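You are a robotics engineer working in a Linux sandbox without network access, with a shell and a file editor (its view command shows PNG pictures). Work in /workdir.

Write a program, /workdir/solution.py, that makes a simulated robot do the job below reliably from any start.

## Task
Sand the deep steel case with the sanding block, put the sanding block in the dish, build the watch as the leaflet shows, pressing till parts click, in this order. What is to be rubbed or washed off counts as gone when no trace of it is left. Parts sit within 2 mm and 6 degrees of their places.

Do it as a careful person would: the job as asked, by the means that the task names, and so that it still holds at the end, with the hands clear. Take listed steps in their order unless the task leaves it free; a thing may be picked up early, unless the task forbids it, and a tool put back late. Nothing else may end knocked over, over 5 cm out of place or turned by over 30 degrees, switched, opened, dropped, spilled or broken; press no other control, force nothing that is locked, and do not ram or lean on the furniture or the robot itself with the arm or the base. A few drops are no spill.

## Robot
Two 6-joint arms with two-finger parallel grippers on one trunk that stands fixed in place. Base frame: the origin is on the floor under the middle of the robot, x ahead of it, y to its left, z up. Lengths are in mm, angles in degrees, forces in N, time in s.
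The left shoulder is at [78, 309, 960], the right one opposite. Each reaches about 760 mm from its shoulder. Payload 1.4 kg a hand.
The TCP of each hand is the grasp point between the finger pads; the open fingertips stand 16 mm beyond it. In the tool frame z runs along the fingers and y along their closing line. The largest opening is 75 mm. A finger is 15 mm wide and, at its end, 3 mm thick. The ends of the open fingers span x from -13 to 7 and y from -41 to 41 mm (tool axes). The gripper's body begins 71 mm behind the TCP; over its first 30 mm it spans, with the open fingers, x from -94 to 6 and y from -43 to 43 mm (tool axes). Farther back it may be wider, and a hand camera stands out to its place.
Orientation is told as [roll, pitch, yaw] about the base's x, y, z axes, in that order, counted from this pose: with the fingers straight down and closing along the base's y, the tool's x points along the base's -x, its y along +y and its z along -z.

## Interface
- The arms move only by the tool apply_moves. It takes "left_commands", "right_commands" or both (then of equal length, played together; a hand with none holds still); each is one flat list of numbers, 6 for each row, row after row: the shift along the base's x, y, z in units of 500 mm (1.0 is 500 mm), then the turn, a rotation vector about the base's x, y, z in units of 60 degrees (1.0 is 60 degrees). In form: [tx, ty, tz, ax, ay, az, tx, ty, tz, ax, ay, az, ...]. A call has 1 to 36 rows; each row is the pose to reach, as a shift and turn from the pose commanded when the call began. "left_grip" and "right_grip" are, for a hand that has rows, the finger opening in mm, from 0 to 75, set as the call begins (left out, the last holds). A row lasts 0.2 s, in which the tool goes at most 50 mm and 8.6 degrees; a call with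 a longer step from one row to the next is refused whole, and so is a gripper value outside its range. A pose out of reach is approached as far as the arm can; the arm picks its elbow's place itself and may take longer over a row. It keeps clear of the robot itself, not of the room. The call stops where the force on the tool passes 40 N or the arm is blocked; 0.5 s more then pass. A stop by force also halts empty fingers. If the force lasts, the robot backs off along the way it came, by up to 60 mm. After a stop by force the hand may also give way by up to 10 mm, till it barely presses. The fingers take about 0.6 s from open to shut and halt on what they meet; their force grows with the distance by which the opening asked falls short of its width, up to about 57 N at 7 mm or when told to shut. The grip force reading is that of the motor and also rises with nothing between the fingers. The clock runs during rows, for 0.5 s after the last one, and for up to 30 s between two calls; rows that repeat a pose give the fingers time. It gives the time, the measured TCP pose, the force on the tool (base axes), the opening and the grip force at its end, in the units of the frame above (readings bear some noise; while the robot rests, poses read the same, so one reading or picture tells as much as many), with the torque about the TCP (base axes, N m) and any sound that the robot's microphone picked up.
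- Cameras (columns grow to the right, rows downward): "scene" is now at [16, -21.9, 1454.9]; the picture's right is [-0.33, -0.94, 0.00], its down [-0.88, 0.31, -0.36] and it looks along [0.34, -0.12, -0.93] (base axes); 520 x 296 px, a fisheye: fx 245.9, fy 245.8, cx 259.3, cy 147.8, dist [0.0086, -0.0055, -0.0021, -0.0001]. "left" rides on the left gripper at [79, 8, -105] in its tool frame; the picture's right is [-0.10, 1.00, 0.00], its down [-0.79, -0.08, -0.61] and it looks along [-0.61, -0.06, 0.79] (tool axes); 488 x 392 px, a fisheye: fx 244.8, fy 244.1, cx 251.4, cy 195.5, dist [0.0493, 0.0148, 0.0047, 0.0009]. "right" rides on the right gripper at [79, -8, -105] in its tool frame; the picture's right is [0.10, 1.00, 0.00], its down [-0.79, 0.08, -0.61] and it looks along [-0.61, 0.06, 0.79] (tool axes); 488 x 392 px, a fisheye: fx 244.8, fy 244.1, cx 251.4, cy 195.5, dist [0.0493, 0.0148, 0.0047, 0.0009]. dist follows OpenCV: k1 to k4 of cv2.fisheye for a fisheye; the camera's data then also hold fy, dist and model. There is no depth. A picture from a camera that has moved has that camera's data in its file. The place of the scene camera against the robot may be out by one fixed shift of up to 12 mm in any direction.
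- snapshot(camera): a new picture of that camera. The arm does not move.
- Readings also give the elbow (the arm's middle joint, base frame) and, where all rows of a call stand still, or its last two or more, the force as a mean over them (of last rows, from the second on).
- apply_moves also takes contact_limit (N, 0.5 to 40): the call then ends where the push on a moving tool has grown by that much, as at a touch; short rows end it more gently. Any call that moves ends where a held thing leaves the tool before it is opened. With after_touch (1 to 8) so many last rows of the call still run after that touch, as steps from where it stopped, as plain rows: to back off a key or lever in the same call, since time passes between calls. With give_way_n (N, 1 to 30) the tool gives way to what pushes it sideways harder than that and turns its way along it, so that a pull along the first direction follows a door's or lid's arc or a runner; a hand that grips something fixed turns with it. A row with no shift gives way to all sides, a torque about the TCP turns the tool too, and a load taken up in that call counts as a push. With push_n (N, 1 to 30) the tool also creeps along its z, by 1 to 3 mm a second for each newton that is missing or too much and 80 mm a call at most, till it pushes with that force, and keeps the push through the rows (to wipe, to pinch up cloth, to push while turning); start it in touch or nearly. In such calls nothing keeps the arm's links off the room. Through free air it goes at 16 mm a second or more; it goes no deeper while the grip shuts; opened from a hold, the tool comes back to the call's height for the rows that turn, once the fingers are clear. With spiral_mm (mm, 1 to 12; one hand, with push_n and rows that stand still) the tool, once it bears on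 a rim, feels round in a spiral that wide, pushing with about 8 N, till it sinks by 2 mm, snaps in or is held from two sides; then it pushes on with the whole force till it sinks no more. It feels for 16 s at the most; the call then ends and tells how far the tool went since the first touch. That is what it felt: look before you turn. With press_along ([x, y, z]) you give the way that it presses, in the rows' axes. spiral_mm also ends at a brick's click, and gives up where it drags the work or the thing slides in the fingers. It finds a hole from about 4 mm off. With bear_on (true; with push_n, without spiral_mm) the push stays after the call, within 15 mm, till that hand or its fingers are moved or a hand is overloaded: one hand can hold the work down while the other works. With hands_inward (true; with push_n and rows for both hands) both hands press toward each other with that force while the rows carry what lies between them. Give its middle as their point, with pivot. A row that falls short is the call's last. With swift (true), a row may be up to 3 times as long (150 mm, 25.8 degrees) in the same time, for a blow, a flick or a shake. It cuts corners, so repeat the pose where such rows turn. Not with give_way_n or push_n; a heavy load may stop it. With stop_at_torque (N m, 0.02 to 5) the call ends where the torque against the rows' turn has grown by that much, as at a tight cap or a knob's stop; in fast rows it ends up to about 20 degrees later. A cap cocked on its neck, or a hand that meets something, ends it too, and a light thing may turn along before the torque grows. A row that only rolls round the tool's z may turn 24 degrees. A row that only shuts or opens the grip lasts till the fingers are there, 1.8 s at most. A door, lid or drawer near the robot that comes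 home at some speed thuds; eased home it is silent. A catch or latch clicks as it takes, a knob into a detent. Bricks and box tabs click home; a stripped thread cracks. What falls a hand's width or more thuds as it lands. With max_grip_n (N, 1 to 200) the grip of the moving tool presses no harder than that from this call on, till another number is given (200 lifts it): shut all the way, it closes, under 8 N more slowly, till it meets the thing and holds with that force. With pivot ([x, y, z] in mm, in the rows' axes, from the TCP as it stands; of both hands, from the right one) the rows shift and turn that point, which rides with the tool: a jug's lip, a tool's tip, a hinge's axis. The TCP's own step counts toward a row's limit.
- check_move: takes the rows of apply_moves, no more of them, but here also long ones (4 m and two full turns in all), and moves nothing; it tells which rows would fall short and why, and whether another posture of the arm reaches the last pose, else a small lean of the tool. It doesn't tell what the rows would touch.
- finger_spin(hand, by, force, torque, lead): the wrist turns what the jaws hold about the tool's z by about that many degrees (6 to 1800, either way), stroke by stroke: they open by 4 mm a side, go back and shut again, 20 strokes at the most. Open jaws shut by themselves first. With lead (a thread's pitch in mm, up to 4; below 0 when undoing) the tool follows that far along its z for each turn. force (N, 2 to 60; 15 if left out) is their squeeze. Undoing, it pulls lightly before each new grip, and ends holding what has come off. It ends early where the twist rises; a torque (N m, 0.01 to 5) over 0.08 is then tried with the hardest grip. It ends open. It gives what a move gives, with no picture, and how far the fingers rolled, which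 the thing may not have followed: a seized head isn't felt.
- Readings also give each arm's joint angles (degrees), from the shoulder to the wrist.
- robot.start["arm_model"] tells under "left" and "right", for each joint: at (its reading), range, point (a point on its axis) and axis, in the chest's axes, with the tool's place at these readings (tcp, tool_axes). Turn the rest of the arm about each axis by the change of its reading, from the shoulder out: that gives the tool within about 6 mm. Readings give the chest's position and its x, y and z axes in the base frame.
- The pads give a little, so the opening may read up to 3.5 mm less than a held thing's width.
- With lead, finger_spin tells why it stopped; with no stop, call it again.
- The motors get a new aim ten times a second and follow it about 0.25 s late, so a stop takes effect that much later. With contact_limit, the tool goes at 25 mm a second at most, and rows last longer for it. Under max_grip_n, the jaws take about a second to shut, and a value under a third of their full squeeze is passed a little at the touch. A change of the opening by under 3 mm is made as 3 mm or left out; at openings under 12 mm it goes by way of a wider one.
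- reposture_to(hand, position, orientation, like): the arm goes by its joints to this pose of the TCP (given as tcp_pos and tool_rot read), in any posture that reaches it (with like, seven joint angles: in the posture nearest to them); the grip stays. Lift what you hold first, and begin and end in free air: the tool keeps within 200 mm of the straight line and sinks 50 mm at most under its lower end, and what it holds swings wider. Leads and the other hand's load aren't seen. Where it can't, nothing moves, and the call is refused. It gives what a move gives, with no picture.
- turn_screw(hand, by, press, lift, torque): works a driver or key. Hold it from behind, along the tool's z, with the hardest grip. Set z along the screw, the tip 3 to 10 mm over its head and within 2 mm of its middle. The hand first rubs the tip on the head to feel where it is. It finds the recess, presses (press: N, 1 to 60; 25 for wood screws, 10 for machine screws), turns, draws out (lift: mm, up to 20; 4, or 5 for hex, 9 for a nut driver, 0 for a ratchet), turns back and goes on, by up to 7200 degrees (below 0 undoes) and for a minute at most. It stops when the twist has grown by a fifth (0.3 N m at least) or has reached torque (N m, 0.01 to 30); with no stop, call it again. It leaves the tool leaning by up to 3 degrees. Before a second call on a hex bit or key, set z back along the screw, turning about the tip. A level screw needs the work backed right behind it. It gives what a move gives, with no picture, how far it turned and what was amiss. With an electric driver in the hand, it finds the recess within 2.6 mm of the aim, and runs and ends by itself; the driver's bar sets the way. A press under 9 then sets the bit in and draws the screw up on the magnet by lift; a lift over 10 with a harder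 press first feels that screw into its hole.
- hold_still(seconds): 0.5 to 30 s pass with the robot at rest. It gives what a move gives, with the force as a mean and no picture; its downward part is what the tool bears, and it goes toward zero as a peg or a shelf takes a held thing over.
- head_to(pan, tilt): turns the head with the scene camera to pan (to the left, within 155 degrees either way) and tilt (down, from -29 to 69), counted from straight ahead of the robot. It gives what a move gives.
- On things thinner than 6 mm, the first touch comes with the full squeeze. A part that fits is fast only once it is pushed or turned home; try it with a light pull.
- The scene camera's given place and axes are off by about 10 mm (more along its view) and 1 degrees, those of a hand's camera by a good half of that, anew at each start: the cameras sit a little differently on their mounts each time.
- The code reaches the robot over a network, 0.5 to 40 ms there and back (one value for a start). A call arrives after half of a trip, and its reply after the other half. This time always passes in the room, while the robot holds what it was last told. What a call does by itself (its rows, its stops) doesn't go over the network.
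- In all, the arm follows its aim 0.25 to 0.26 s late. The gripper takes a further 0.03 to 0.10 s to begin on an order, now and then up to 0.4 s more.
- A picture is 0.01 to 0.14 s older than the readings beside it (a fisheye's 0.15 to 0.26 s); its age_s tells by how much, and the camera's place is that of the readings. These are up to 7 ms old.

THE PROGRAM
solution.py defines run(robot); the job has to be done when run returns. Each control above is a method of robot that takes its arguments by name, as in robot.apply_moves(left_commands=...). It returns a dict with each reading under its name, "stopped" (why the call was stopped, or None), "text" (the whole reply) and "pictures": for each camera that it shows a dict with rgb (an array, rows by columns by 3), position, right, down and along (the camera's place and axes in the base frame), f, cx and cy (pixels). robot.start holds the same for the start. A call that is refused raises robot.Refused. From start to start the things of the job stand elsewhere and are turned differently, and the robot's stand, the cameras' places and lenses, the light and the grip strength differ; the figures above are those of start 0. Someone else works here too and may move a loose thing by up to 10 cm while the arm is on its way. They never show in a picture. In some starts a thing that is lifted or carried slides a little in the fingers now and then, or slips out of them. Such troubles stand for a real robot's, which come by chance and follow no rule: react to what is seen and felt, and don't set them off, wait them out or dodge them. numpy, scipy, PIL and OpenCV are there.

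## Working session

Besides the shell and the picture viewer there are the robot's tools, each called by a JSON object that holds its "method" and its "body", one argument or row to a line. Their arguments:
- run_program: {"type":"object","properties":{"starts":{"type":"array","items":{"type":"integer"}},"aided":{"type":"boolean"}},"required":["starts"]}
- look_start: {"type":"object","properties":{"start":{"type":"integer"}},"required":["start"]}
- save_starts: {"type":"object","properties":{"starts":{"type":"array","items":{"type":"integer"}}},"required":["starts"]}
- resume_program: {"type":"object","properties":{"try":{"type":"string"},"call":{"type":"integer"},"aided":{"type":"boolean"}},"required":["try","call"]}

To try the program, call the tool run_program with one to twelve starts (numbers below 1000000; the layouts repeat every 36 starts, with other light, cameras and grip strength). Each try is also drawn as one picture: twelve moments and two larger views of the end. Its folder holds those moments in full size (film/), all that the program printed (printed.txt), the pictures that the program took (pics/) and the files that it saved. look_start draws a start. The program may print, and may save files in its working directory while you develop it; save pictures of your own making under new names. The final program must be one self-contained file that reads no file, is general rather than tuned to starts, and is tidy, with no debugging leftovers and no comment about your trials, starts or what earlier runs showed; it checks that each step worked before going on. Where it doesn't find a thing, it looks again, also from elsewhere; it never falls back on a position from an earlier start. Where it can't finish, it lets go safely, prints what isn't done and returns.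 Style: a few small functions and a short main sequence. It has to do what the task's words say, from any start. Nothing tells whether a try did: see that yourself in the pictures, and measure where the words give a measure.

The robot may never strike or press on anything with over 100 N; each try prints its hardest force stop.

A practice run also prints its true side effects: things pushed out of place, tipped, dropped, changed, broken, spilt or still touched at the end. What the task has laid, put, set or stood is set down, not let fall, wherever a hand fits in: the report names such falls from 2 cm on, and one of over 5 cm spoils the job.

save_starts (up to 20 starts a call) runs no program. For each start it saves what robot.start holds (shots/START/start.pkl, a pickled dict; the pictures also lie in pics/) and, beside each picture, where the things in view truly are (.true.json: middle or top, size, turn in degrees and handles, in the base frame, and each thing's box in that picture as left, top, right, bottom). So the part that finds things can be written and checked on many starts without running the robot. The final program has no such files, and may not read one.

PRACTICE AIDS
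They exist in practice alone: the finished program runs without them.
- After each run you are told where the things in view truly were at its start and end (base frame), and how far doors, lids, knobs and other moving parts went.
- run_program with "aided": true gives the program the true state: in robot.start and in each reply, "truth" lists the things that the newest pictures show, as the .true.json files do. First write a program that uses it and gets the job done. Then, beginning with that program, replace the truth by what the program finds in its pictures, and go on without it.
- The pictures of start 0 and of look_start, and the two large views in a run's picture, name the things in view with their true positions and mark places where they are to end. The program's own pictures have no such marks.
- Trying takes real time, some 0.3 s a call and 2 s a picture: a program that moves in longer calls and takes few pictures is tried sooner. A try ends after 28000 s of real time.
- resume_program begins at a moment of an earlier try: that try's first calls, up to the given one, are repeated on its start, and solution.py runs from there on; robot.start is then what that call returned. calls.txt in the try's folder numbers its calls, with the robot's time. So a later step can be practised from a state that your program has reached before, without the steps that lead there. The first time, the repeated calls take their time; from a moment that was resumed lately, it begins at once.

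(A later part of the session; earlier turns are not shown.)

```bash
cd /workdir && cat src/60_plan.py src/50_bench.py && cat dev/harness.py
```

```text
# ------------------------------------------------------------------ planning

LEANS = (-15, -6, 2, 8, 14, 20, 25, 30, 35, 39)
RELAY = 9  # what it costs to set a thing down and take it anew


def hand_points(width):
    """Points on the hand that meet the things on the table first, and some in its camera's sight."""
    hulls = hand_hulls(width)
    corners = [finger[:4] + share * (finger[4:] - finger[:4]) for finger in (hulls[0], hulls[2])
               for share in (0, .1, .2, .35, .55, .8)]
    middles = [(points[:2] + points[2:]) / 2 for points in corners]
    return np.vstack([*corners, *middles, *hulls[1:], [(75, 0, -80), (70, 0, -60), (62, 0, -40)]])


def pose_costs(arm, poses, width, heights):
    """What speaks against each of these tool poses; infinite where it is out of reach or meets something."""
    flat = poses.reshape(-1, 4, 4)
    costs = np.full(len(flat), np.inf)
    room = arm.chain.room(arm.joints(flat))
    wrist = (flat @ [40, 0, -170, 1])[:, :2]
    near = np.flatnonzero((room > 3) & (norm(wrist - arm.chain.points[0, :2] * [1, -1], axis=1) > 230))
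    if len(near):
        room = np.minimum(room[near], 5 + arm.chain.room(arm.joints(at(z=CRUISE - TABLE) @ flat[near])))
        points = (flat[near] @ np.c_[hand_points(width), np.ones(len(hand_points(width)))].T).transpose(0, 2, 1)
        known, unknown = heights
        hit, close, doubtful, tall = (
            (layer[cells(points)] + TABLE - points[..., 2]).max(1).clip(0) for layer in
            (known, cv2.dilate(known, np.ones((5, 5))), unknown, np.where(unknown > 26, unknown + 10, 0)))
        lean = -np.degrees(np.arcsin(flat[near, 2, 0]))
        cost = ((lean - 8) / 12) ** 2 + 5 * np.clip(1 - room / 18, 0, 1) ** 2 + .2 * close + .6 * hit + .1 * doubtful
        for pose in arm.shunned:
            cost += 5 * ((norm((flat[near] - pose)[:, :3, 3], axis=1) < 9) & (norm(turn_of(flat[near] @ inv(pose)), axis=1) < 10))
        costs[near] = np.where((room > 0) & (hit < 7) & (tall < 3), cost, np.inf)
    return costs.reshape(poses.shape[:-2])


def cheapest(bench, poses, width, extra=0.0, skip=None, arms=None):
    """The arm and the tool pose that serve best; an arm that is at work is liked better."""
    heights = bench.heights(skip)
    costs = np.array([pose_costs(arm, poses, width, heights) + extra + .7 * (arm is not bench.active)
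                      for arm in arms or bench.arms])
    arm, index = np.unravel_index(costs.argmin(), costs.shape)
    if costs.min() == np.inf:
        raise Trouble("no arm gets there")
    return (arms or bench.arms)[arm], index


def free_spots(bench, thing):
    """A few poses for each yaw where the thing has room on the bare table before the holder."""
    clear = CELL * cv2.distanceTransform(bench.bare & (bench.heights(thing)[0] == 0), cv2.DIST_L2, 5)
    middles = GRID[::10, ::10].reshape(-1, 2)
    middles = middles[(middles[:, 0] < bench.holder.pose[0, 3] - 50) & (abs(middles[:, 1]) < 260)]
    points, spots = thing.edges[:, :2], []
    for yaw in range(0, 360, 30):
        pose = at(0, 0, TABLE, yaw) @ at(*-thing.corners.mean(0)[:2])
        room = clear[cells(middles[:, None] + points @ pose[:2, :2].T + pose[:2, 3])].min(1)
        order = np.argsort(norm(middles - [340, 0], axis=1) - 6 * np.minimum(room, 25))
        spots += [at(*middles[k]) @ pose for k in order[room[order] > 14][:25:8]]
    return np.array(spots)


def route(bench, thing, places, extra=0.0, then=None):
    """The arm, its hold (the tool's pose on the thing) and the index of the place to go for.

    Where no hold serves both ends, a free spot to change the hold at is given instead of the index.
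    A hold that also serves for one of the places in then is liked better.
    """
    def costs(arm, poses, holds):
        return pose_costs(arm, poses[:, None] @ holds, thing.width + 9, heights)

    def best(goals, toll):
        choices = [(np.inf, None, None, None)]
        for arm, (holds, first) in starts.items():
            total = first + costs(arm, goals, holds) + np.reshape(toll, (-1, 1))
            goal, hold = np.unravel_index(total.argmin(), total.shape)
            choices.append((total.min(), arm, holds[hold], goal))
        return min(choices, key=lambda choice: choice[0])

    heights = bench.heights(thing)
    every = np.array([grip @ fingertips(0, lean) for grip in thing.grips for lean in LEANS])
    starts = {arm: (inv(arm.held)[None], np.zeros(1)) for arm in bench.arms if arm.load is thing}
    for arm in [] if starts else bench.arms:
        first = costs(arm, thing.pose[None], every)[0] + .7 * (arm is not bench.active)
        first += (norm((every @ [*TIP, 1])[:, :2] - thing.centre[:2], axis=1) / 25) ** 2
        first += .5 * (norm(turn_of(inv(arm.pose) @ thing.pose @ every), axis=1) > 4)
        if then is not None:
            first += np.minimum(costs(arm, then, every).min(0), RELAY)
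        if first.min() < np.inf:
            keep = np.argsort(first)[:min(90, np.isfinite(first).sum())]
            starts[arm] = every[keep], first[keep]
    cost, arm, hold, index = best(places, extra)
    spots = free_spots(bench, thing) if cost > RELAY + 3 else []
    if len(spots):
        onward = np.min([(costs(arm, spots, every) + (costs(arm, places, every) + np.reshape(extra, (-1, 1))).min(0)).min(1)
                         for arm in bench.arms], 0)
        relay = best(spots, onward + RELAY)
        if relay[0] < cost:
            return relay[1], relay[2], spots[relay[3]]
    if cost == np.inf:
        raise Trouble(f"no hold on the {thing.name} serves")
    return arm, hold, int(index)


# ------------------------------------------------------------------ what lies where

FOUND = .45  # the score from which a thing counts as seen


class Bench:
    """The arms, the things and the bare places of the table."""

    def __init__(self, robot):
        self.arms = [Arm(robot, side) for side in ("left", "right")]
        self.holder, self.case, self.block = make_holder(), make_case(), make_block()
        self.board, self.rest, self.dish = self.trays = make_trays()
        self.ring, self.dial, self.glass, self.bezel = self.round_parts = make_round_parts()
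        self.buckle, self.tail = self.straps = make_straps()
        self.parts = [self.block, self.tail, self.buckle, self.dial, self.ring, self.bezel, self.glass]  # not yet fitted
        self.things = [make_shelf(), self.holder, self.case, *self.loose]
        self.bare = np.zeros(GRID.shape[:2], np.uint8)
        self.active = None

    @property
    def loose(self):
        return [*self.trays, *self.parts]

    @property
    def clicks(self):
        return sum(arm.clicks for arm in self.arms)

    def fitted(self, part):
        self.parts.remove(part)
        for arm in self.arms:
            arm.clicks = 0

    def use(self, arm):
        if arm is not self.active:
            self.arms[arm is self.arms[0]].park()
            self.active = arm

    def holding(self, thing):
        return next((arm for arm in self.arms if arm.load is thing), None)

    def others(self, thing):
        return [other for other in self.things if other is not thing and other.pose is not None]

    def look(self, arm):
        """Takes a picture and sets by it the arm's errors, its load, the things nearby and the bare places."""
        view = arm.look()
        if not arm.tied:
            arm.balance = view.balance = colour_balance(view)
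        if arm.load:
            arm.load.pose = arm.pose @ arm.held
        self.tie(arm, view)
        if arm.load:
            self.watch_load(view, arm)
        if self.holder in view.things:
            self.locate_case(view)
        for thing in self.loose:
            if thing.pose is not None and thing is not arm.load and norm(thing.middle - arm.pose[:3, 3]) < 150:
                self.detect([view], thing, anywhere=False)
        if arm.tied:
            points = level(TABLE)
            bare = (view.sharpness(points) > .1) & (view.sample(view.project(points), view.materials["table"]) > .5)
            self.bare |= cv2.morphologyEx(bare.astype(np.uint8), cv2.MORPH_OPEN, np.ones((4, 4)))
        return view

    def tie(self, arm, view):
        """The holder is fixed, level and square to the table: it shows how the arm's readings are off."""
        def fit(guess):
            return view.fit(holder, guess, (10, 10, 10, 3, 3, 3), (14, 8, 5, 3, 2, 2), self.others(holder))

        holder = self.holder
        seen = fit(holder.pose) if arm.tied else best_of(fit(guess.pose) for guess in likely_poses(view, holder, TABLE))
        if .5 < seen.quality < .86:  # its long edges may fit though it lies farther along
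            seen = best_of([seen, *(fit(seen.pose @ at(y=along)) for along in (-12, 12))])
        if seen.quality < .62 or view.shows(view.project(carry(seen.pose, holder.edges[:, :3]))).mean() < .55:
            return
        if holder.pose is None:
            holder.pose = at(*seen.pose[:2, 3], TABLE, 15 * round(yaw_of(seen.pose) / 15))
            self.case.pose = holder.pose @ at(z=CASE_FOOT)
        arm.anchor(view, seen, holder.pose)
        arm.tied = True
        view.things.append(holder)

    def locate_case(self, view):
        """The case has some play between the holder's pins."""
        case = self.case
        if apart(view.pose, case.pose) < 170:
            quality, pose, _ = view.fit(case, case.pose, (1.5, 1.5, .1, .1, .1, .1), (4, 3, 2, 2), self.others(case))
            if quality > .6 and apart(pose, self.holder.pose) < 3:
                case.pose = at(*.6 * (pose - case.pose)[:2, 3]) @ case.pose

    def seated(self, part, pose):
        gap = (inv(self.case.pose @ part.seat) @ pose)[:3, 3]
        return norm(gap[:2]) < 3 and abs(gap[2]) < 2

    def match(self, view, thing, guess, spread):
        """Fits a loose thing near a guess; the quality also tells how well it is seen and how its colours agree."""
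        others = self.others(thing)
        guess = view.vote(thing, guess, others)
        if thing is self.dial:
            guess = turned_to_twelve(view, guess)
        quality, pose, _ = view.fit(thing, guess, spread, (4, 3, 2, 2), others)
        core = carry(pose, (thing.edges[:, :3] + thing.centre) / 2)
        if thing in self.parts and any(other.covers(core).mean() > .7 for other in others if other in self.parts):
            return Fit(0.0, pose)
        shown = np.clip(view.sharpness(carry(pose, thing.edges[:, :3])) / .8, 0, 1).mean()
        colours = .5 + likeness(view, thing, pose) / 2 if thing.looks else np.sqrt(quality)
        return Fit(quality * shown ** .3 * colours, pose)

    def fit(self, view, thing, guess, ground):
        """The same where it can rest: in its seat or on the ground, a map of heights."""
        if thing in self.trays:
            if np.mean(ground[cells(carry(guess, thing.edges[:, :3]))] > 0) > .3:
                return Fit(0.0, guess)
            return self.match(view, thing, guess, (6, 6, 4, 1.5, 1.5, 5))
        if thing.seat is not None and apart(self.case.pose @ thing.seat, guess) < 6:
            seat = self.case.pose @ thing.seat
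            fit = self.match(view, thing, levelled(guess, seat[2, 3]), (3, 3, .3, .5, .5, 3))
            if fit.quality > FOUND and self.seated(thing, fit.pose):
                return fit
        on, beside = (resting(thing, guess, heights) for heights in (ground, cv2.erode(ground, np.ones((5, 5)))))
        height = .5 if self.board in view.things and on[2, 3] > TABLE + 10 and thing in self.round_parts else 1.5
        return best_of(self.match(view, thing, rest, (6, 6, height, 1, 1, 5) if tilt_of(rest) < 1 else (6, 6, 3, 4, 4, 5))
                       for rest in [on, beside][:1 + (abs(on - beside).max() > .1)]
                       if abs(carry(rest, thing.centre) - carry(guess, thing.centre))[2] < 11)

    def detect(self, views, thing, anywhere=True):
        """Looks for a thing in these views, at its last place or anywhere around; tells whether it shows."""
        above = self.loose[self.loose.index(thing):] + [arm.load for arm in self.arms]
        ground = height_map([other for other in self.others(thing) if other not in above])
        guesses = [(view, fit) for view in views for z in thing.levels * anywhere
                   for fit in likely_poses(view, thing, TABLE + z)
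                   if thing.pose is None or apart(fit.pose, thing.pose) < 230]
        guesses = [(view, fit.pose) for view, fit in sorted(guesses, key=lambda guess: -guess[1].quality)[:24]]
        best, seen_in = Fit(FOUND, None), None
        for view, guess in [(view, thing.pose) for view in views if thing.pose is not None] + guesses:
            quality, pose, _ = self.fit(view, thing, guess, ground)
            if quality and thing.pose is not None and abs(pose - thing.pose)[:3] @ (20, 0, 0, 1) @ (1, 1, 0) < 8:
                quality += .1  # it is most likely where it was
            if quality > best.quality:
                best, seen_in = Fit(quality, pose), view
        if seen_in:
            thing.pose = best.pose
            seen_in.things.append(thing)
        return bool(seen_in)

    def watch_load(self, view, arm):
        """Measures how the thing sits in the fingers, where it may have slid."""
        thing = arm.load
        thing.pose = arm.pose @ arm.held
        others = self.others(thing)
        still = view.fit(thing, thing.pose, (.8, .8, .8, 1, 1, 1.5), (2, 2, 2), others)
        slid = view.fit(thing, view.vote(thing, thing.pose, others), (2, 2, 2.5, 5, 5, 2), (5, 3, 2, 2), others)
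        faint = thing is self.glass and apart(thing.pose, self.case.pose) < 40  # the case's rim looks much like it
        quality, pose, _ = slid if slid.quality > max(still.quality + (.3 if faint else .08), .5) else still
        if quality > .3:
            thing.pose, arm.held = pose, inv(arm.pose) @ pose

    def heights(self, skip):
        """Two maps of heights over the table: of the known things, and of what else may stand there."""
        hidden = (self.bare == 0) & (height_map(self.others(None)) == 0)
        depth = CELL * cv2.distanceTransform(hidden.astype(np.uint8), cv2.DIST_L2, 5).clip(0, 200)
        behind = np.inf if self.holder.pose is None else self.holder.pose[0, 3] + 60
        unknown = np.clip(2.3 * (depth - 3), 0, np.where(GRID[..., 0] > behind, 270, 26))
        return height_map(self.others(skip)), unknown

# ================================================================== DEV HARNESS
import resource, pickle, builtins, functools, time, traceback
np.set_printoptions(linewidth=220, suppress=True, formatter={'float': lambda x: f'{x:g}'})
_out = open('log.txt', 'w'); LOG = []; TRUTH = {}; CLOCK = [0]; DEPTH = [0]; BENCH = []; SPY = []; QUIET = [True]; CALLS = [0]
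def r1(x): return np.round(x, 1)
def r2(x): return np.round(x, 2)
def say(*a): builtins.print(f'{CLOCK[0]:6.1f}', ' ' * DEPTH[0], *a, file=_out, flush=True)
def print(*a): say('PRINT', *a); builtins.print(*a)
def P(T):
    h = BENCH[0].holder.pose if BENCH else None; p = T[:3, 3] - (0 if T[2, 3] < 300 else (0, 0, TABLE) if h is None else h[:3, 3])
    return f'({p[0]:.1f} {p[1]:.1f} {p[2]:.1f} y{yaw_of(T):.1f} t{min(tilt_of(T),180-tilt_of(T)):.1f})'
def show(x):
    if isinstance(x, Thing): return x.name
    if isinstance(x, Arm): return x.side
    if isinstance(x, View): return f'#{getattr(x,"index","?")}'
    if isinstance(x, np.ndarray): return P(x) if x.shape == (4, 4) else str(r2(x)) if x.size < 8 else '.'
    if isinstance(x, (list, tuple)): return '[' + ' '.join(map(show, x)) + ']' if len(x) < 5 else '.'
    if isinstance(x, (float, np.floating)): return f'{x:.2f}'
    return str(x) if isinstance(x, (int, str, bool, np.bool_, type(None))) else '.'
def traced(f, name, quiet=False):
    @functools.wraps(f)
    def g(*a, **k):
        if not quiet: say('>', name, *[show(x) for x in a if show(x) != '.'], f'@{CALLS[0]}')
        DEPTH[0] += 1
        try: r = f(*a, **k)
        except Exception as e: DEPTH[0] -= 1; say('!', name, repr(e)); raise
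        DEPTH[0] -= 1
        if quiet: say('=', name, *[show(x) for x in a if show(x) != '.'], '->', show(r))
        elif r is not None: say('<', name, show(r))
        return r
    return g
NAMES = {'holder': 'deep steel case', 'case': 'deep steel case', 'parts board': 'watch parts board', 'dial': 'dial movement', 'glass': 'domed watch glass', 'bezel': 'fluted bezel'}
MID = {'glass': 2.6, 'movement ring': 2.25, 'dial': 3.6, 'bezel': 3.5, 'sanding block': 11, 'dish': 7.2, 'parts board': 9.5, 'strap rest': 8.5}
def true_text(name, pose=None):
    t = SPY[0].seen.get(NAMES.get(name, name))
    if not t or 'centre' not in t: return ''
    if pose is None or not HOLDER or BENCH[0].holder.pose is None: return f"T[{t['centre'][0]:.0f} {t['centre'][1]:.0f} {t['foot_top_z'][0]-740:.0f}..{t['foot_top_z'][1]-740:.0f} yaw {t.get('yaw')} tilt {t.get('tilt')}]"
    mid = carry(pose, {'tail strap': (56.7, 0, 1.8), 'buckle strap': (42.7, 0, 2), 'case': (2.2, 0, 5.9)}.get(name, (0, 0, MID.get(name, 0))))
    rel = np.array(t['centre']) - HOLDER[0]; err = mid - BENCH[0].holder.pose[:3, 3] - rel
    dy = wrap(yaw_of(pose) - t.get('yaw', 0) - {'dial': 90, 'case': 90, 'buckle strap': 180}.get(name, 0))
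    if name not in ('dial', 'tail strap', 'buckle strap'): dy = (dy + 90) % 180 - 90
    ytxt = '' if name in ('glass', 'bezel', 'movement ring') else f' {dy:.1f}d'
    return f"T[{rel[0]:.0f} {rel[1]:.0f} {t['foot_top_z'][0]-740:.0f}..{t['foot_top_z'][1]-740:.0f} y{t.get('yaw'):.0f} t{t.get('tilt'):.0f}] E[{err[0]:.1f} {err[1]:.1f} {err[2]:.1f}{ytxt}]"
HOLDER = []
class Spy:
    def __init__(s, robot): s.robot = robot; s.start = robot.start; s.Refused = robot.Refused; s.truth(robot.start); SPY.append(s)
    def truth(s, d):
        s.seen = {t['name']: t for t in d.get('truth') or [] if 'centre' in t or 'top' in t}; TRUTH.update(s.seen)
        c = s.seen.get('deep steel case')
        if c and not HOLDER: HOLDER.append(np.array([round((c['centre'][0] - 22) / 50) * 50 + 19.8, round(c['centre'][1] / 50) * 50, 740]))
    def snapshot(s, **k):
        d = s.robot.snapshot(**k); s.truth(d); CALLS[0] += 1; return d
    def hold_still(s, **k):
        d = s.robot.hold_still(**k); CLOCK[0] = d['clock']; CALLS[0] += 1
        if 'heard' in d['text']: say('   TEXT', [l for l in d['text'].split('\n') if 'heard' in l])
        return d
    def apply_moves(s, **k):
        if CLOCK[0] > CLOCK_LIMIT: raise RuntimeError('clock limit')
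        d = s.robot.apply_moves(**k); CLOCK[0] = d['clock']; s.last = d; CALLS[0] += 1
        extra = [l for l in d['text'].split('\n') if not l.startswith(('left_', 'right_', 'chest', 'head', 'clock', 'left joints', 'right joints', 'stops so far')) and 'joints allow' not in l]
        side = 'left' if 'left_commands' in k else 'right'
        if extra: say('   TEXT', extra, d[side + '_wrist_force'], 'width', d[side + '_grip_width'])
        return d
_look = Arm.look
def look(s, *a, **k):
    v = _look(s, *a, **k); v.index = len(LOG); st = [f.name for f in traceback.extract_stack()]
    v.entry = dict(pic=v.picture, side=s.side, read=s.read, errors=s.errors, angles=s.angles, mount=s.mount, width=s.width, balance=s.balance, aim=s.aim,
        truth=dict(s.robot.seen), clock=CLOCK[0], tag='/'.join(n for n in st[-14:] if n in TAGS), load=s.load and s.load.name, held=s.held, fits=[], pose=v.pose,
        things={t.name: t.pose for t in BENCH[0].things})
    LOG.append(v.entry); return v
Arm.look = look
_fit = View.fit
def fit(s, thing, guess, *a, **k):
    r = _fit(s, thing, guess, *a, **k); q, pose, _ = r
    if hasattr(s, 'entry'):
        s.entry['fits'].append((thing.name, guess, pose, q, s.pose)); d = inv(guess) @ pose; s.last_fit = (q, d)
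    return r
View.fit = fit
_init = Bench.__init__
def init(s, robot): BENCH.append(s); _init(s, robot)
Bench.__init__ = init
def dtext(d): return f'{r1(d[:3,3])}{r1(turn_of(d))}'
_blook = Bench.look
def blook(s, arm):
    e0 = arm.pose; h0 = arm.held; v = _blook(s, arm); F = v.entry['fits']; h = [f for f in F if f[0] == 'holder']
    v.entry.update(pose=v.pose, balance=v.balance)
    if arm.load: F = [f for f in F if f[0] == arm.load.name]
    txt = f'look #{v.index} {arm.side} {P(arm.pose @ at(z=16))} holder {max([f[3] for f in h], default=0):.2f} shift {r1(arm.pose[:3,3]-e0[:3,3])}'
    if arm.load: txt += f' | load q {F[-1][3]:.2f} d {dtext(inv(h0) @ arm.held)} at {P(arm.load.pose)} {true_text(arm.load.name, arm.load.pose)}'
    say(txt); return v
Bench.look = blook
_bfit = Bench.fit; SCORES = []
def bfit(s, view, thing, guess, *a):
    r = _bfit(s, view, thing, guess, *a); r[1] is None or SCORES.append((r[0], view.last_fit[0] if hasattr(view, 'last_fit') else 0, r[1], view.index)); return r
Bench.fit = bfit
_detect = Bench.detect
def detect(s, views, thing, anywhere=True):
    del SCORES[:]; old = thing.pose; r = _detect(s, views, thing, anywhere); S = sorted(SCORES, key=lambda f: -f[0])
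    if S and not anywhere and not any(n in [f.name for f in traceback.extract_stack()] for n in ('take', 'land', 'lay_on_case')) : pass
    elif S and not anywhere and norm(thing.middle - BENCH[0].active.pose[:3, 3]) > 60: pass
    elif S:
        nxt = [f[0] for f in S if apart(f[2], S[0][2]) > 10][:1]
        say(f'  detect {thing.name} {"any" if anywhere else ""} {"ok" if r else "NO"} #{S[0][3]} {S[0][0]:.2f} q {S[0][1]:.2f} next {r2(nxt)} {P(S[0][2])}', true_text(thing.name, S[0][2]))
    else: say(f'  detect {thing.name} nothing')
    return r
Bench.detect = detect
_wc = watch_case
def watch_case(b, *a):
    v = _wc(b, *a); say('  case', P(b.case.pose), true_text('case', b.case.pose)); return v
_arrive = Arm.arrive
def arrive(s, pose, *a):
    _arrive(s, pose, *a); say('  arrive', r1((s.pose @ at(z=16))[:3, 3] - (pose @ at(z=16))[:3, 3]), 'F', SPY[0].last[s.side + '_wrist_force'])
Arm.arrive = arrive
_route = route
def route(bench, thing, *a):
    t = time.process_time(); arm, hold, goal = _route(bench, thing, *a)
    say(f'route {thing.name} {arm.side} tool {P(thing.pose @ hold)} lean {-np.degrees(np.arcsin(hold[2,0])):.0f} goal {show(goal)} cpu {time.process_time()-t:.1f}'); return arm, hold, goal
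TAGS = 'survey search look_at hover take land let_go set_aside fetch press rust_map rub sand_once sand clear_dish put_block_away drop_in click_in pinch fit_cover straighten fit_strap finish'.split()
for _n in TAGS:
    if _n in globals() and _n not in ('look_at', 'hover', 'fetch'): globals()[_n] = traced(globals()[_n], _n)
TAGS += ['settle', 'lay_on_case']
_rl = rust_left
def rust_left(*a):
    m = _rl(*a); b = BENCH[0]; arm = b.holding(b.block); say('RUST', np.round(100 * m), 'tip', arm and r1(carry(inv(arm.held), TIP))); return m
_play = Arm.play
def play(s, aims, *a, **k):
    r = _play(s, aims, *a, **k)
    if len(aims) > 10 and traceback.sys._getframe(1).f_code.co_name == 'rub':
        L = traceback.sys._getframe(1).f_locals; rel = inv(L['rim']) @ s.pose @ s.held
        say('stroke', r1(rel[:3, 3]), r1(turn_of(rel))[:2], r1(L['along']), r1(L['drags'][L['side']]), 'end', r1(L['end']), SPY[0].last[s.side + '_wrist_force'])
    return r
Arm.play = play
def tr(tag):
    S = SPY[0].seen; out = []
    for n in ('deep steel case', 'dial movement', 'domed watch glass', 'fluted bezel', 'buckle strap', 'tail strap'):
        t = S.get(n)
        if t and HOLDER and norm((t['centre'] - HOLDER[0])[:2]) < (100 if 'strap' in n else 30):
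            c = np.subtract(t['centre'], HOLDER[0]); z = np.subtract(t['foot_top_z'], 740)
            out.append(f"{n.split()[0 if 'strap' in n or 'dial' in n else -1]} {c[0]:.0f},{c[1]:.0f} y{t['yaw']:.0f} t{t['tilt']:.0f} z{z[0]:.0f}..{z[1]:.0f}")
    say('TR', tag, ' | '.join(out))
_press = press
def press(b, part, *a):
    tr('before'); _press(b, part, *a); b.active.look(); tr(f'after clicks {b.clicks}')
STATES = []; STEP = [0]; _persist = persist
def state_of(b):
    return dict(call=CALLS[0], step=STEP[0], clock=CLOCK[0], holder=HOLDER[:], start=b.start0, bare=np.packbits(b.bare), active=b.active and b.active.side,
        loose=[t.name for t in b.parts], things={t.name: {k: v for k, v in vars(t).items() if k in ('pose', 'fitted')} for t in b.things},
        arms=[{k: (v and v.name if k == 'load' else list(v) if isinstance(v, list) else v) for k, v in vars(a).items() if k not in ('robot', 'chain')} for a in b.arms])
def persist(step, *a, **k):
    if [f.name for f in traceback.extract_stack()].count('persist') > 1 or traceback.extract_stack()[-2].name != 'run': return _persist(step, *a, **k)
    STEP[0] += 1
    if RESUME and STEP[0] < RESUME['step']: return
    if STEP[0] > LAST_STEP: return
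    STATES.append(state_of(BENCH[0])); say(f'STEP {STEP[0]} @{CALLS[0]}')
    return _persist(step, *a, **k)
RESUME = None; LAST_STEP = 99; CLOCK_LIMIT = 2600
_init2 = Bench.__init__
def init2(s, robot):
    if not RESUME:
        s.start0 = {k: v for k, v in robot.start.items() if k in ('arm_model', 'chest position')}; return _init2(s, robot)
    R = RESUME; robot.start = {**robot.start, **R['start'], 'pictures': {'left': 0, 'right': 0}}; s.start0 = R['start']
    f, n = Arm.find_mount, Arm.note; Arm.find_mount = lambda a, p: None; Arm.note = lambda a, r: setattr(a, 'read', None)
    _init2(s, robot); Arm.find_mount, Arm.note = f, n
    T = {t.name: t for t in s.things}; HOLDER[:] = R['holder']; CALLS[0] = R['call']; CLOCK[0] = R['clock']
    for n, d in R['things'].items(): vars(T[n]).update(d)
    for a, d in zip(s.arms, R['arms']): vars(a).update({'clicks': 0, 'lags': [], **d}); a.load = a.load and T[a.load]
    s.parts = [T[n] for n in R['loose']]; s.bare = np.unpackbits(R['bare'])[:s.bare.size].reshape(s.bare.shape); s.active = next((a for a in s.arms if a.side == R['active']), None)
Bench.__init__ = init2
_run = run
def run(robot):
    t = time.process_time()
    try: _run(Spy(robot))
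    except Exception: say(traceback.format_exc()); builtins.print('CRASH', traceback.format_exc().splitlines()[-1])
    finally:
        say('END cpu', time.process_time() - t)
        say('MAXRSS MB', resource.getrusage(resource.RUSAGE_SELF).ru_maxrss // 1024)
        pickle.dump(LOG, open('log.pkl', 'wb')); pickle.dump(STATES, open('states.pkl', 'wb'))
```

```bash
cd /workdir && cat src/10_geometry.py src/25_things.py; cat dev/o4.py; cat st
```

```text
"""Sands the watch case, puts the sanding block in the dish and builds the watch."""
from functools import cached_property
from typing import NamedTuple

import cv2
import numpy as np
from numpy.linalg import inv, norm
from scipy.ndimage import gaussian_filter1d
from scipy.optimize import linprog
from scipy.signal import fftconvolve
from scipy.spatial.transform import Rotation

# ------------------------------------------------------------------ frames (4x4; mm and degrees)

UP = np.array([0.0, 0.0, 1.0])
FINGERS_DOWN = np.diag([-1.0, 1.0, -1.0])
TABLE = 740.0  # the level that each arm's readings are tied to when it looks at the holder


class Trouble(Exception):
    """A step did not work this time."""


class Defeat(Exception):
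    """A step can't be done."""


def frame(rot=np.eye(3), pos=(0, 0, 0)):
    pose = np.eye(4)
    pose[:3, :3], pose[:3, 3] = rot, pos
    return pose


def turn(vector):
    return Rotation.from_rotvec(vector, degrees=True).as_matrix()


def turn_of(pose):
    return Rotation.from_matrix(pose[..., :3, :3]).as_rotvec(degrees=True)


def at(x=0.0, y=0.0, z=0.0, yaw=0.0):
    return frame(turn([0, 0, yaw]), (x, y, z))


def yaw_of(pose):
    """Taken from the y axis, so that a tool's yaw does not depend on its lean."""
    return np.degrees(np.arctan2(-pose[..., 0, 1], pose[..., 1, 1]))


def tilt_of(pose):
    return np.degrees(np.arccos(np.clip(pose[2, 2], -1, 1)))


def levelled(pose, z=None):
    return at(pose[0, 3], pose[1, 3], pose[2, 3] if z is None else z, yaw_of(pose))


def carry(pose, points):
    return np.asarray(points, float) @ pose[:3, :3].T + pose[:3, 3]


def wrap(angle):
    return (angle + 180) % 360 - 180


def apart(a, b):
    """Distance of two frames, seen from above."""
    return norm(a[:2, 3] - b[:2, 3])


def between(start, end, share):
    return frame(turn(share * turn_of(end @ inv(start))) @ start[:3, :3],
                 start[:3, 3] + share * (end[:3, 3] - start[:3, 3]))


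def polar(radius, angle):
    return radius * np.array([np.cos(np.radians(angle)), np.sin(np.radians(angle))])


def rect(x0, x1, y0, y1):
    return np.array([[x0, y0], [x1, y0], [x1, y1], [x0, y1]], float)


def rounded(half_x, half_y, radius, steps=5):
    angles = np.radians([90 * (corner + share) for corner in range(4) for share in np.linspace(0, 1, steps)])
    centres = np.repeat([[1, 1], [-1, 1], [-1, -1], [1, -1]], steps, 0) * [half_x - radius, half_y - radius]
    return centres + radius * np.c_[np.cos(angles), np.sin(angles)]


def disc(radius, x=0.0, y=0.0, sides=48):
    angles = np.arange(sides) * 2 * np.pi / sides
    return [x, y] + radius / np.cos(np.pi / sides) * np.c_[np.cos(angles), np.sin(angles)]



CASE_FOOT = 21.7  # how high the holder bears the case
FLOOR, RIM = 2.8, 11.3  # heights in the case
DISH_FLOOR = 4
HALF_TURN, FULL_TURN = range(0, 180, 6), range(0, 360, 6)


def side_grips(height, places):
    return [at(x, 0, height, yaw) for x in places for yaw in (0, 180)]


def mirrored(half):
    return np.array([(x, -y) for x, y in half] + [(x, y) for x, y in half[::-1] if y], float)


def make_holder():
    """The holder has the case's middle as its origin; x points to the crown and y to twelve o'clock."""
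    return Thing("holder", [
        Prism(rect(-32.2, 30.4, -144.1, 104.5), 0, 6.8, PLATE, LIGHT, gap=4),
        Prism(rect(-24.8, 24.8, -22.7, 22.7), 6.8, 21.4, YELLOW, LIGHT, YELLOW),
        Prism(rect(-5.4, 5.4, -138.1, 98.2), 6.8, 21.6, YELLOW, LIGHT),
        *(Prism(disc(2.6, x, y, 8), 21.4, 28.5) for x in (-17.5, 17.5) for y in (-16.5, 16.5))],
        looks=[("yellow", rect(-2, 2, -130, -35)), ("yellow", rect(-2, 2, 35, 90))], around=[rect(-45, 18, -150, 110)],
        height=19, yaws=range(-45, 46, 3))


def make_shelf():
    """The robot's own plate, on which its arms stand."""
    shelf = Thing("shelf", [Prism(rect(-100, 165, -420, 420), 0, 130)])
    shelf.pose = at(z=TABLE)
    return shelf


def make_case():
    ring = disc(1, sides=12)
    wall = [Prism(np.array([18.4 * a, 20.8 * a, 20.8 * b, 18.4 * b]), 0, RIM) for a, b in zip(ring, np.roll(ring, -1, 0))]
    lugs = [rect(*sorted((10.9 * x, 13.6 * x)), *sorted((17 * y, 29.6 * y))) for x in (1, -1) for y in (1, -1)]
    return Thing("case", [Prism(disc(19, sides=12), 0, FLOOR), *wall, Prism(rect(21, 26.5, -2.5, 2.5), 2, 7),
                          *(Prism(lug, 1, 5.4) for lug in lugs)],
                 [prism_edges(disc(21.4), 2.4, 9.3, None, None, STEEL), *(flat_edges(lug, 5.4, LUG, 1.3) for lug in lugs)])


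def make_trays():
    board = Thing("parts board", [Prism(rect(-67.6, 67.6, -60, 60), 0, 7.6, WOOD, LIGHT, gap=3),
                                  *(Prism(disc(14, x, y, 16), 7.6, 17) for x in (-35, 35) for y in (-28, 28))],
                  looks=[("wood", rect(-62, 62, -54, 54))], around=[rect(-76, 76, -69, 69)], height=7, yaws=HALF_TURN)
    rest = Thing("strap rest", [Prism(rect(-59.7, 59.7, -44.7, 44.7), 0, 8.5, WOOD, LIGHT, gap=3),
                                *(Prism(rect(x - 3, x + 3, -38, 38), 8.5, 17) for x in (-34, 0, 34))],
                 looks=[("wood", rect(-54, 54, -39, 39))], around=[rect(-68, 68, -54, 54)], height=8, yaws=HALF_TURN)
    walls = [rect(-45, 45, y, y + 4) for y in (-40, 36)] + [rect(x, x + 4, -40, 40) for x in (-45, 41)]
    dish = Thing("dish", [Prism(rounded(44, 39, 17), 0, DISH_FLOOR), *(Prism(wall, DISH_FLOOR, 14) for wall in walls)],
                 [prism_edges(rounded(44.8, 39.4, 17), 0, 15.4, CHINA)],
                 [("white", rounded(39, 34, 14))], [rounded(56, 51, 24)], 13, HALF_TURN)
    return board, rest, dish


def make_block():
    ends = [moved(flat_edges(rect(-20.7, -.4, -11.7, 11.7), 21.1, WOOD), at(yaw=yaw) @ frame(turn([0, 90, 0])))
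            for yaw in (0, 180)]
    return Part("sanding block", [Prism(rect(-21.05, 21.05, -12.2, 12.2), 0, 21.9, PLATE)],
                [flat_edges(rect(-17.2, 17.2, -6.7, 6.7), 22.1, YELLOW, 1.5), *ends],
                [("yellow", rect(-14, 14, -4, 4)), ("dark", rect(-20, 20, -11, 11))], [rect(-23, 23, -13, 13)],
                22, HALF_TURN, width=24.5, grips=side_grips(7.5, [0]), force=200)


def make_round_parts():
    def part(name, solids, marks, looks, height, width, grip, seat, drop):
        return Part(name, solids, marks, *looks, height=height, levels=(0, 17), span=(7, 7, 0), width=width,
                    grips=[at(z=grip, yaw=yaw) for yaw in range(0, 360, 15)], seat=at(z=seat), drop=drop)

    hands = [line_edges(polar(3, angle), polar(length, angle), 6.8, LIGHT, 1) for length, angle in ((14, 30), (9.5, 145))]
    numerals = [line_edges(middle - (0, 1.9), middle + (0, 1.9), 6.35, LIGHT, 1.2)
                for middle in (polar(12.8, 90 - 30 * hour) for hour in (1, 3, 4, 5, 6, 7, 8, 9))]
    face = [("blue", disc(16, sides=16))], [disc(23.5, sides=16)]
    return (part("movement ring", [Prism(disc(18.7), 0, 4.1, WHITE, WHITE)],
                 [flat_edges(disc(14.35)[::-1], 4.1, WHITE)], [], 4, 36.5, .8, FLOOR, 9.5),
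            part("dial", [Prism(disc(18.05), 5.2, 6.35, BLUE, BLUE), Prism(disc(13, sides=16), 0, 5.2)],
                 hands + numerals, face, 6, 36, 2.8, FLOOR, 7.2),
            part("glass", [Prism(disc(20.28), 1.4, 3.7, VEIL, None, VEIL)], [], [], 3, 39, .8, RIM, 2),
            part("bezel", [Prism(disc(22.7), 0, 6.3, EITHER)],
                 [flat_edges(disc(18.75)[::-1], 6.8, GOLD)], [], 6, 45.5, 2.2, RIM - .5, 4))


def make_straps():
    """A strap has the end that goes between the lugs as its origin, and x along it."""
    def strap(name, half, seam, marks, places, side):
        length = half[-1][0]
        stitches = [line_edges((6, 8.8 * y), (seam[0], seam[1] * y), 3.8, LIGHT) for y in (1, -1)]
        looks = [("leather", rect(x - 12, x + 12, -4, 4)) for x in (length / 2, 16, length - 18)]
        around = [rect(-7, length + 7, -16, 16), rect(-12, -6, -6, 6), rect(length + 6, length + 12, -6, 6)]
        return Part(name, [Prism(mirrored(half), 0, 3.8, LEATHER, None, LEATHER, gap=2)], stitches + marks, looks, around, 3,
                    FULL_TURN, (0, 17), (12, 6, 6), width=20, grips=side_grips(1.5, places), force=9, sink=6,
                    seat=at(0, 24 * side, 0, 90 * side), drop=5.5, aside=7)

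    buckle = [line_edges(start, end, 3.2, EITHER) for start, end in
              (((72, 11), (84, 11)), ((72, -11), (84, -11)), ((73, 0), (83, 0)), ((84.2, -11), (84.2, 11)))]
    tail = [(0, 10.75), (100.4, 10.25), (106.7, 7.9), (111.4, 5.1), (114, 0)]
    return (strap("buckle strap", [(0, 10.8), (72.2, 10.1)], (56, 8.3), buckle, range(6, 72, 8), 1),
            strap("tail strap", tail, (100, 8.15), [], range(10, 100, 12), -1))
# offline planner test on the true layouts: which holds / relays the planner picks
__name__='x'; exec(open('/workdir/dev/prof.py').read()); from lay import layout
def true_bench(n):
    T=layout(n); f=Arm.find_mount; Arm.find_mount=lambda a,p:None
    b=Bench(type('R',(),{'start':_START0})); Arm.find_mount=f
    for t in b.things[1:]:
        t.pose=true_pose(t.name,T)
    for t in b.trays: 
        if t.pose is not None: t.pose=levelled(t.pose,TABLE)
    b.bare[:]=(GRID[...,0]>170)&(GRID[...,0]<b.holder.pose[0,3]+70)&(abs(GRID[...,1])<400)&(cv2.dilate(height_map(b.others(None)),np.ones((3,3)))==0)
    for t in b.straps:
        if t.pose is not None: t.pose=resting(t,t.pose,height_map([o for o in b.others(t) if o not in b.straps]))
    return b,T
def tell(b,thing,places,extra=0.,then=None):
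    try:
        arm,hold,goal=route(b,thing,places,extra,then); tool=thing.pose@hold; lean=-np.degrees(np.arcsin(hold[2,0]))
        c=pose_costs(arm,tool[None],thing.width+9,b.heights(thing))[0]
        if not isinstance(goal,int): return f'{arm.side[0]} l{lean:.0f} c{c:.0f} RELAY'
        return f'{arm.side[0]} l{lean:.0f} x{carry(hold,TIP)[0]:.0f} c{c:.0f} e{arm.joints(tool)[2]:.0f}/{arm.joints(places[goal]@hold)[2]:.0f}'
    except Trouble as t: return 'NONE'
if len(sys.argv)>1:
  for n in (range(36) if sys.argv[1]=='all' else map(int,sys.argv[1:])):
    b,T=true_bench(n); C=b.case.pose; rolls=np.array([0,7,-7,14,-14]); out=[]
    miss=[t.name for t in b.things if t.pose is None]
    if b.block.pose is not None: out.append('blk '+tell(b,b.block,C@at(x=22)@ON_RIM,0.,None if b.dish.pose is None else b.dish.pose@IN_DISH))
    for s in b.straps:
        if s.pose is not None: out.append(f'{s.name[:4]} t{tilt_of(s.pose):.0f}/{T[s.name]["tilt"]} '+tell(b,s,C@at(z=s.drop)@s.seat@np.array([frame(turn([r,0,0])) for r in rolls]),abs(rolls)/2))
    print(n,np.round(C[:2,3]).astype(int),' | '.join(out),miss or '')
#!/bin/bash
# st RUN START... : strokes and rust
r=$1; shift
for s in "$@"; do echo == $s; grep 'RUST\|stroke\|PRINT\|TEXT' $(printf "runs/%03d_start%d/log.txt" $((10#$r)) $s) | sed 's/  */ /g' | python3 -c "
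import sys,re
for l in sys.stdin:
    m=re.search(r'stroke \[(\S+) (\S+) (\S+)\] \[(\S+) (\S+)\] (\S+) (\S+) end (\S+)',l)
    if m: print('%.0f,%.0f(%s)'%(float(m[1]),float(m[2]),m[7]),end=' ') if '${V:-}' else 0
    else: print(l.strip()[:150])
"; done
```

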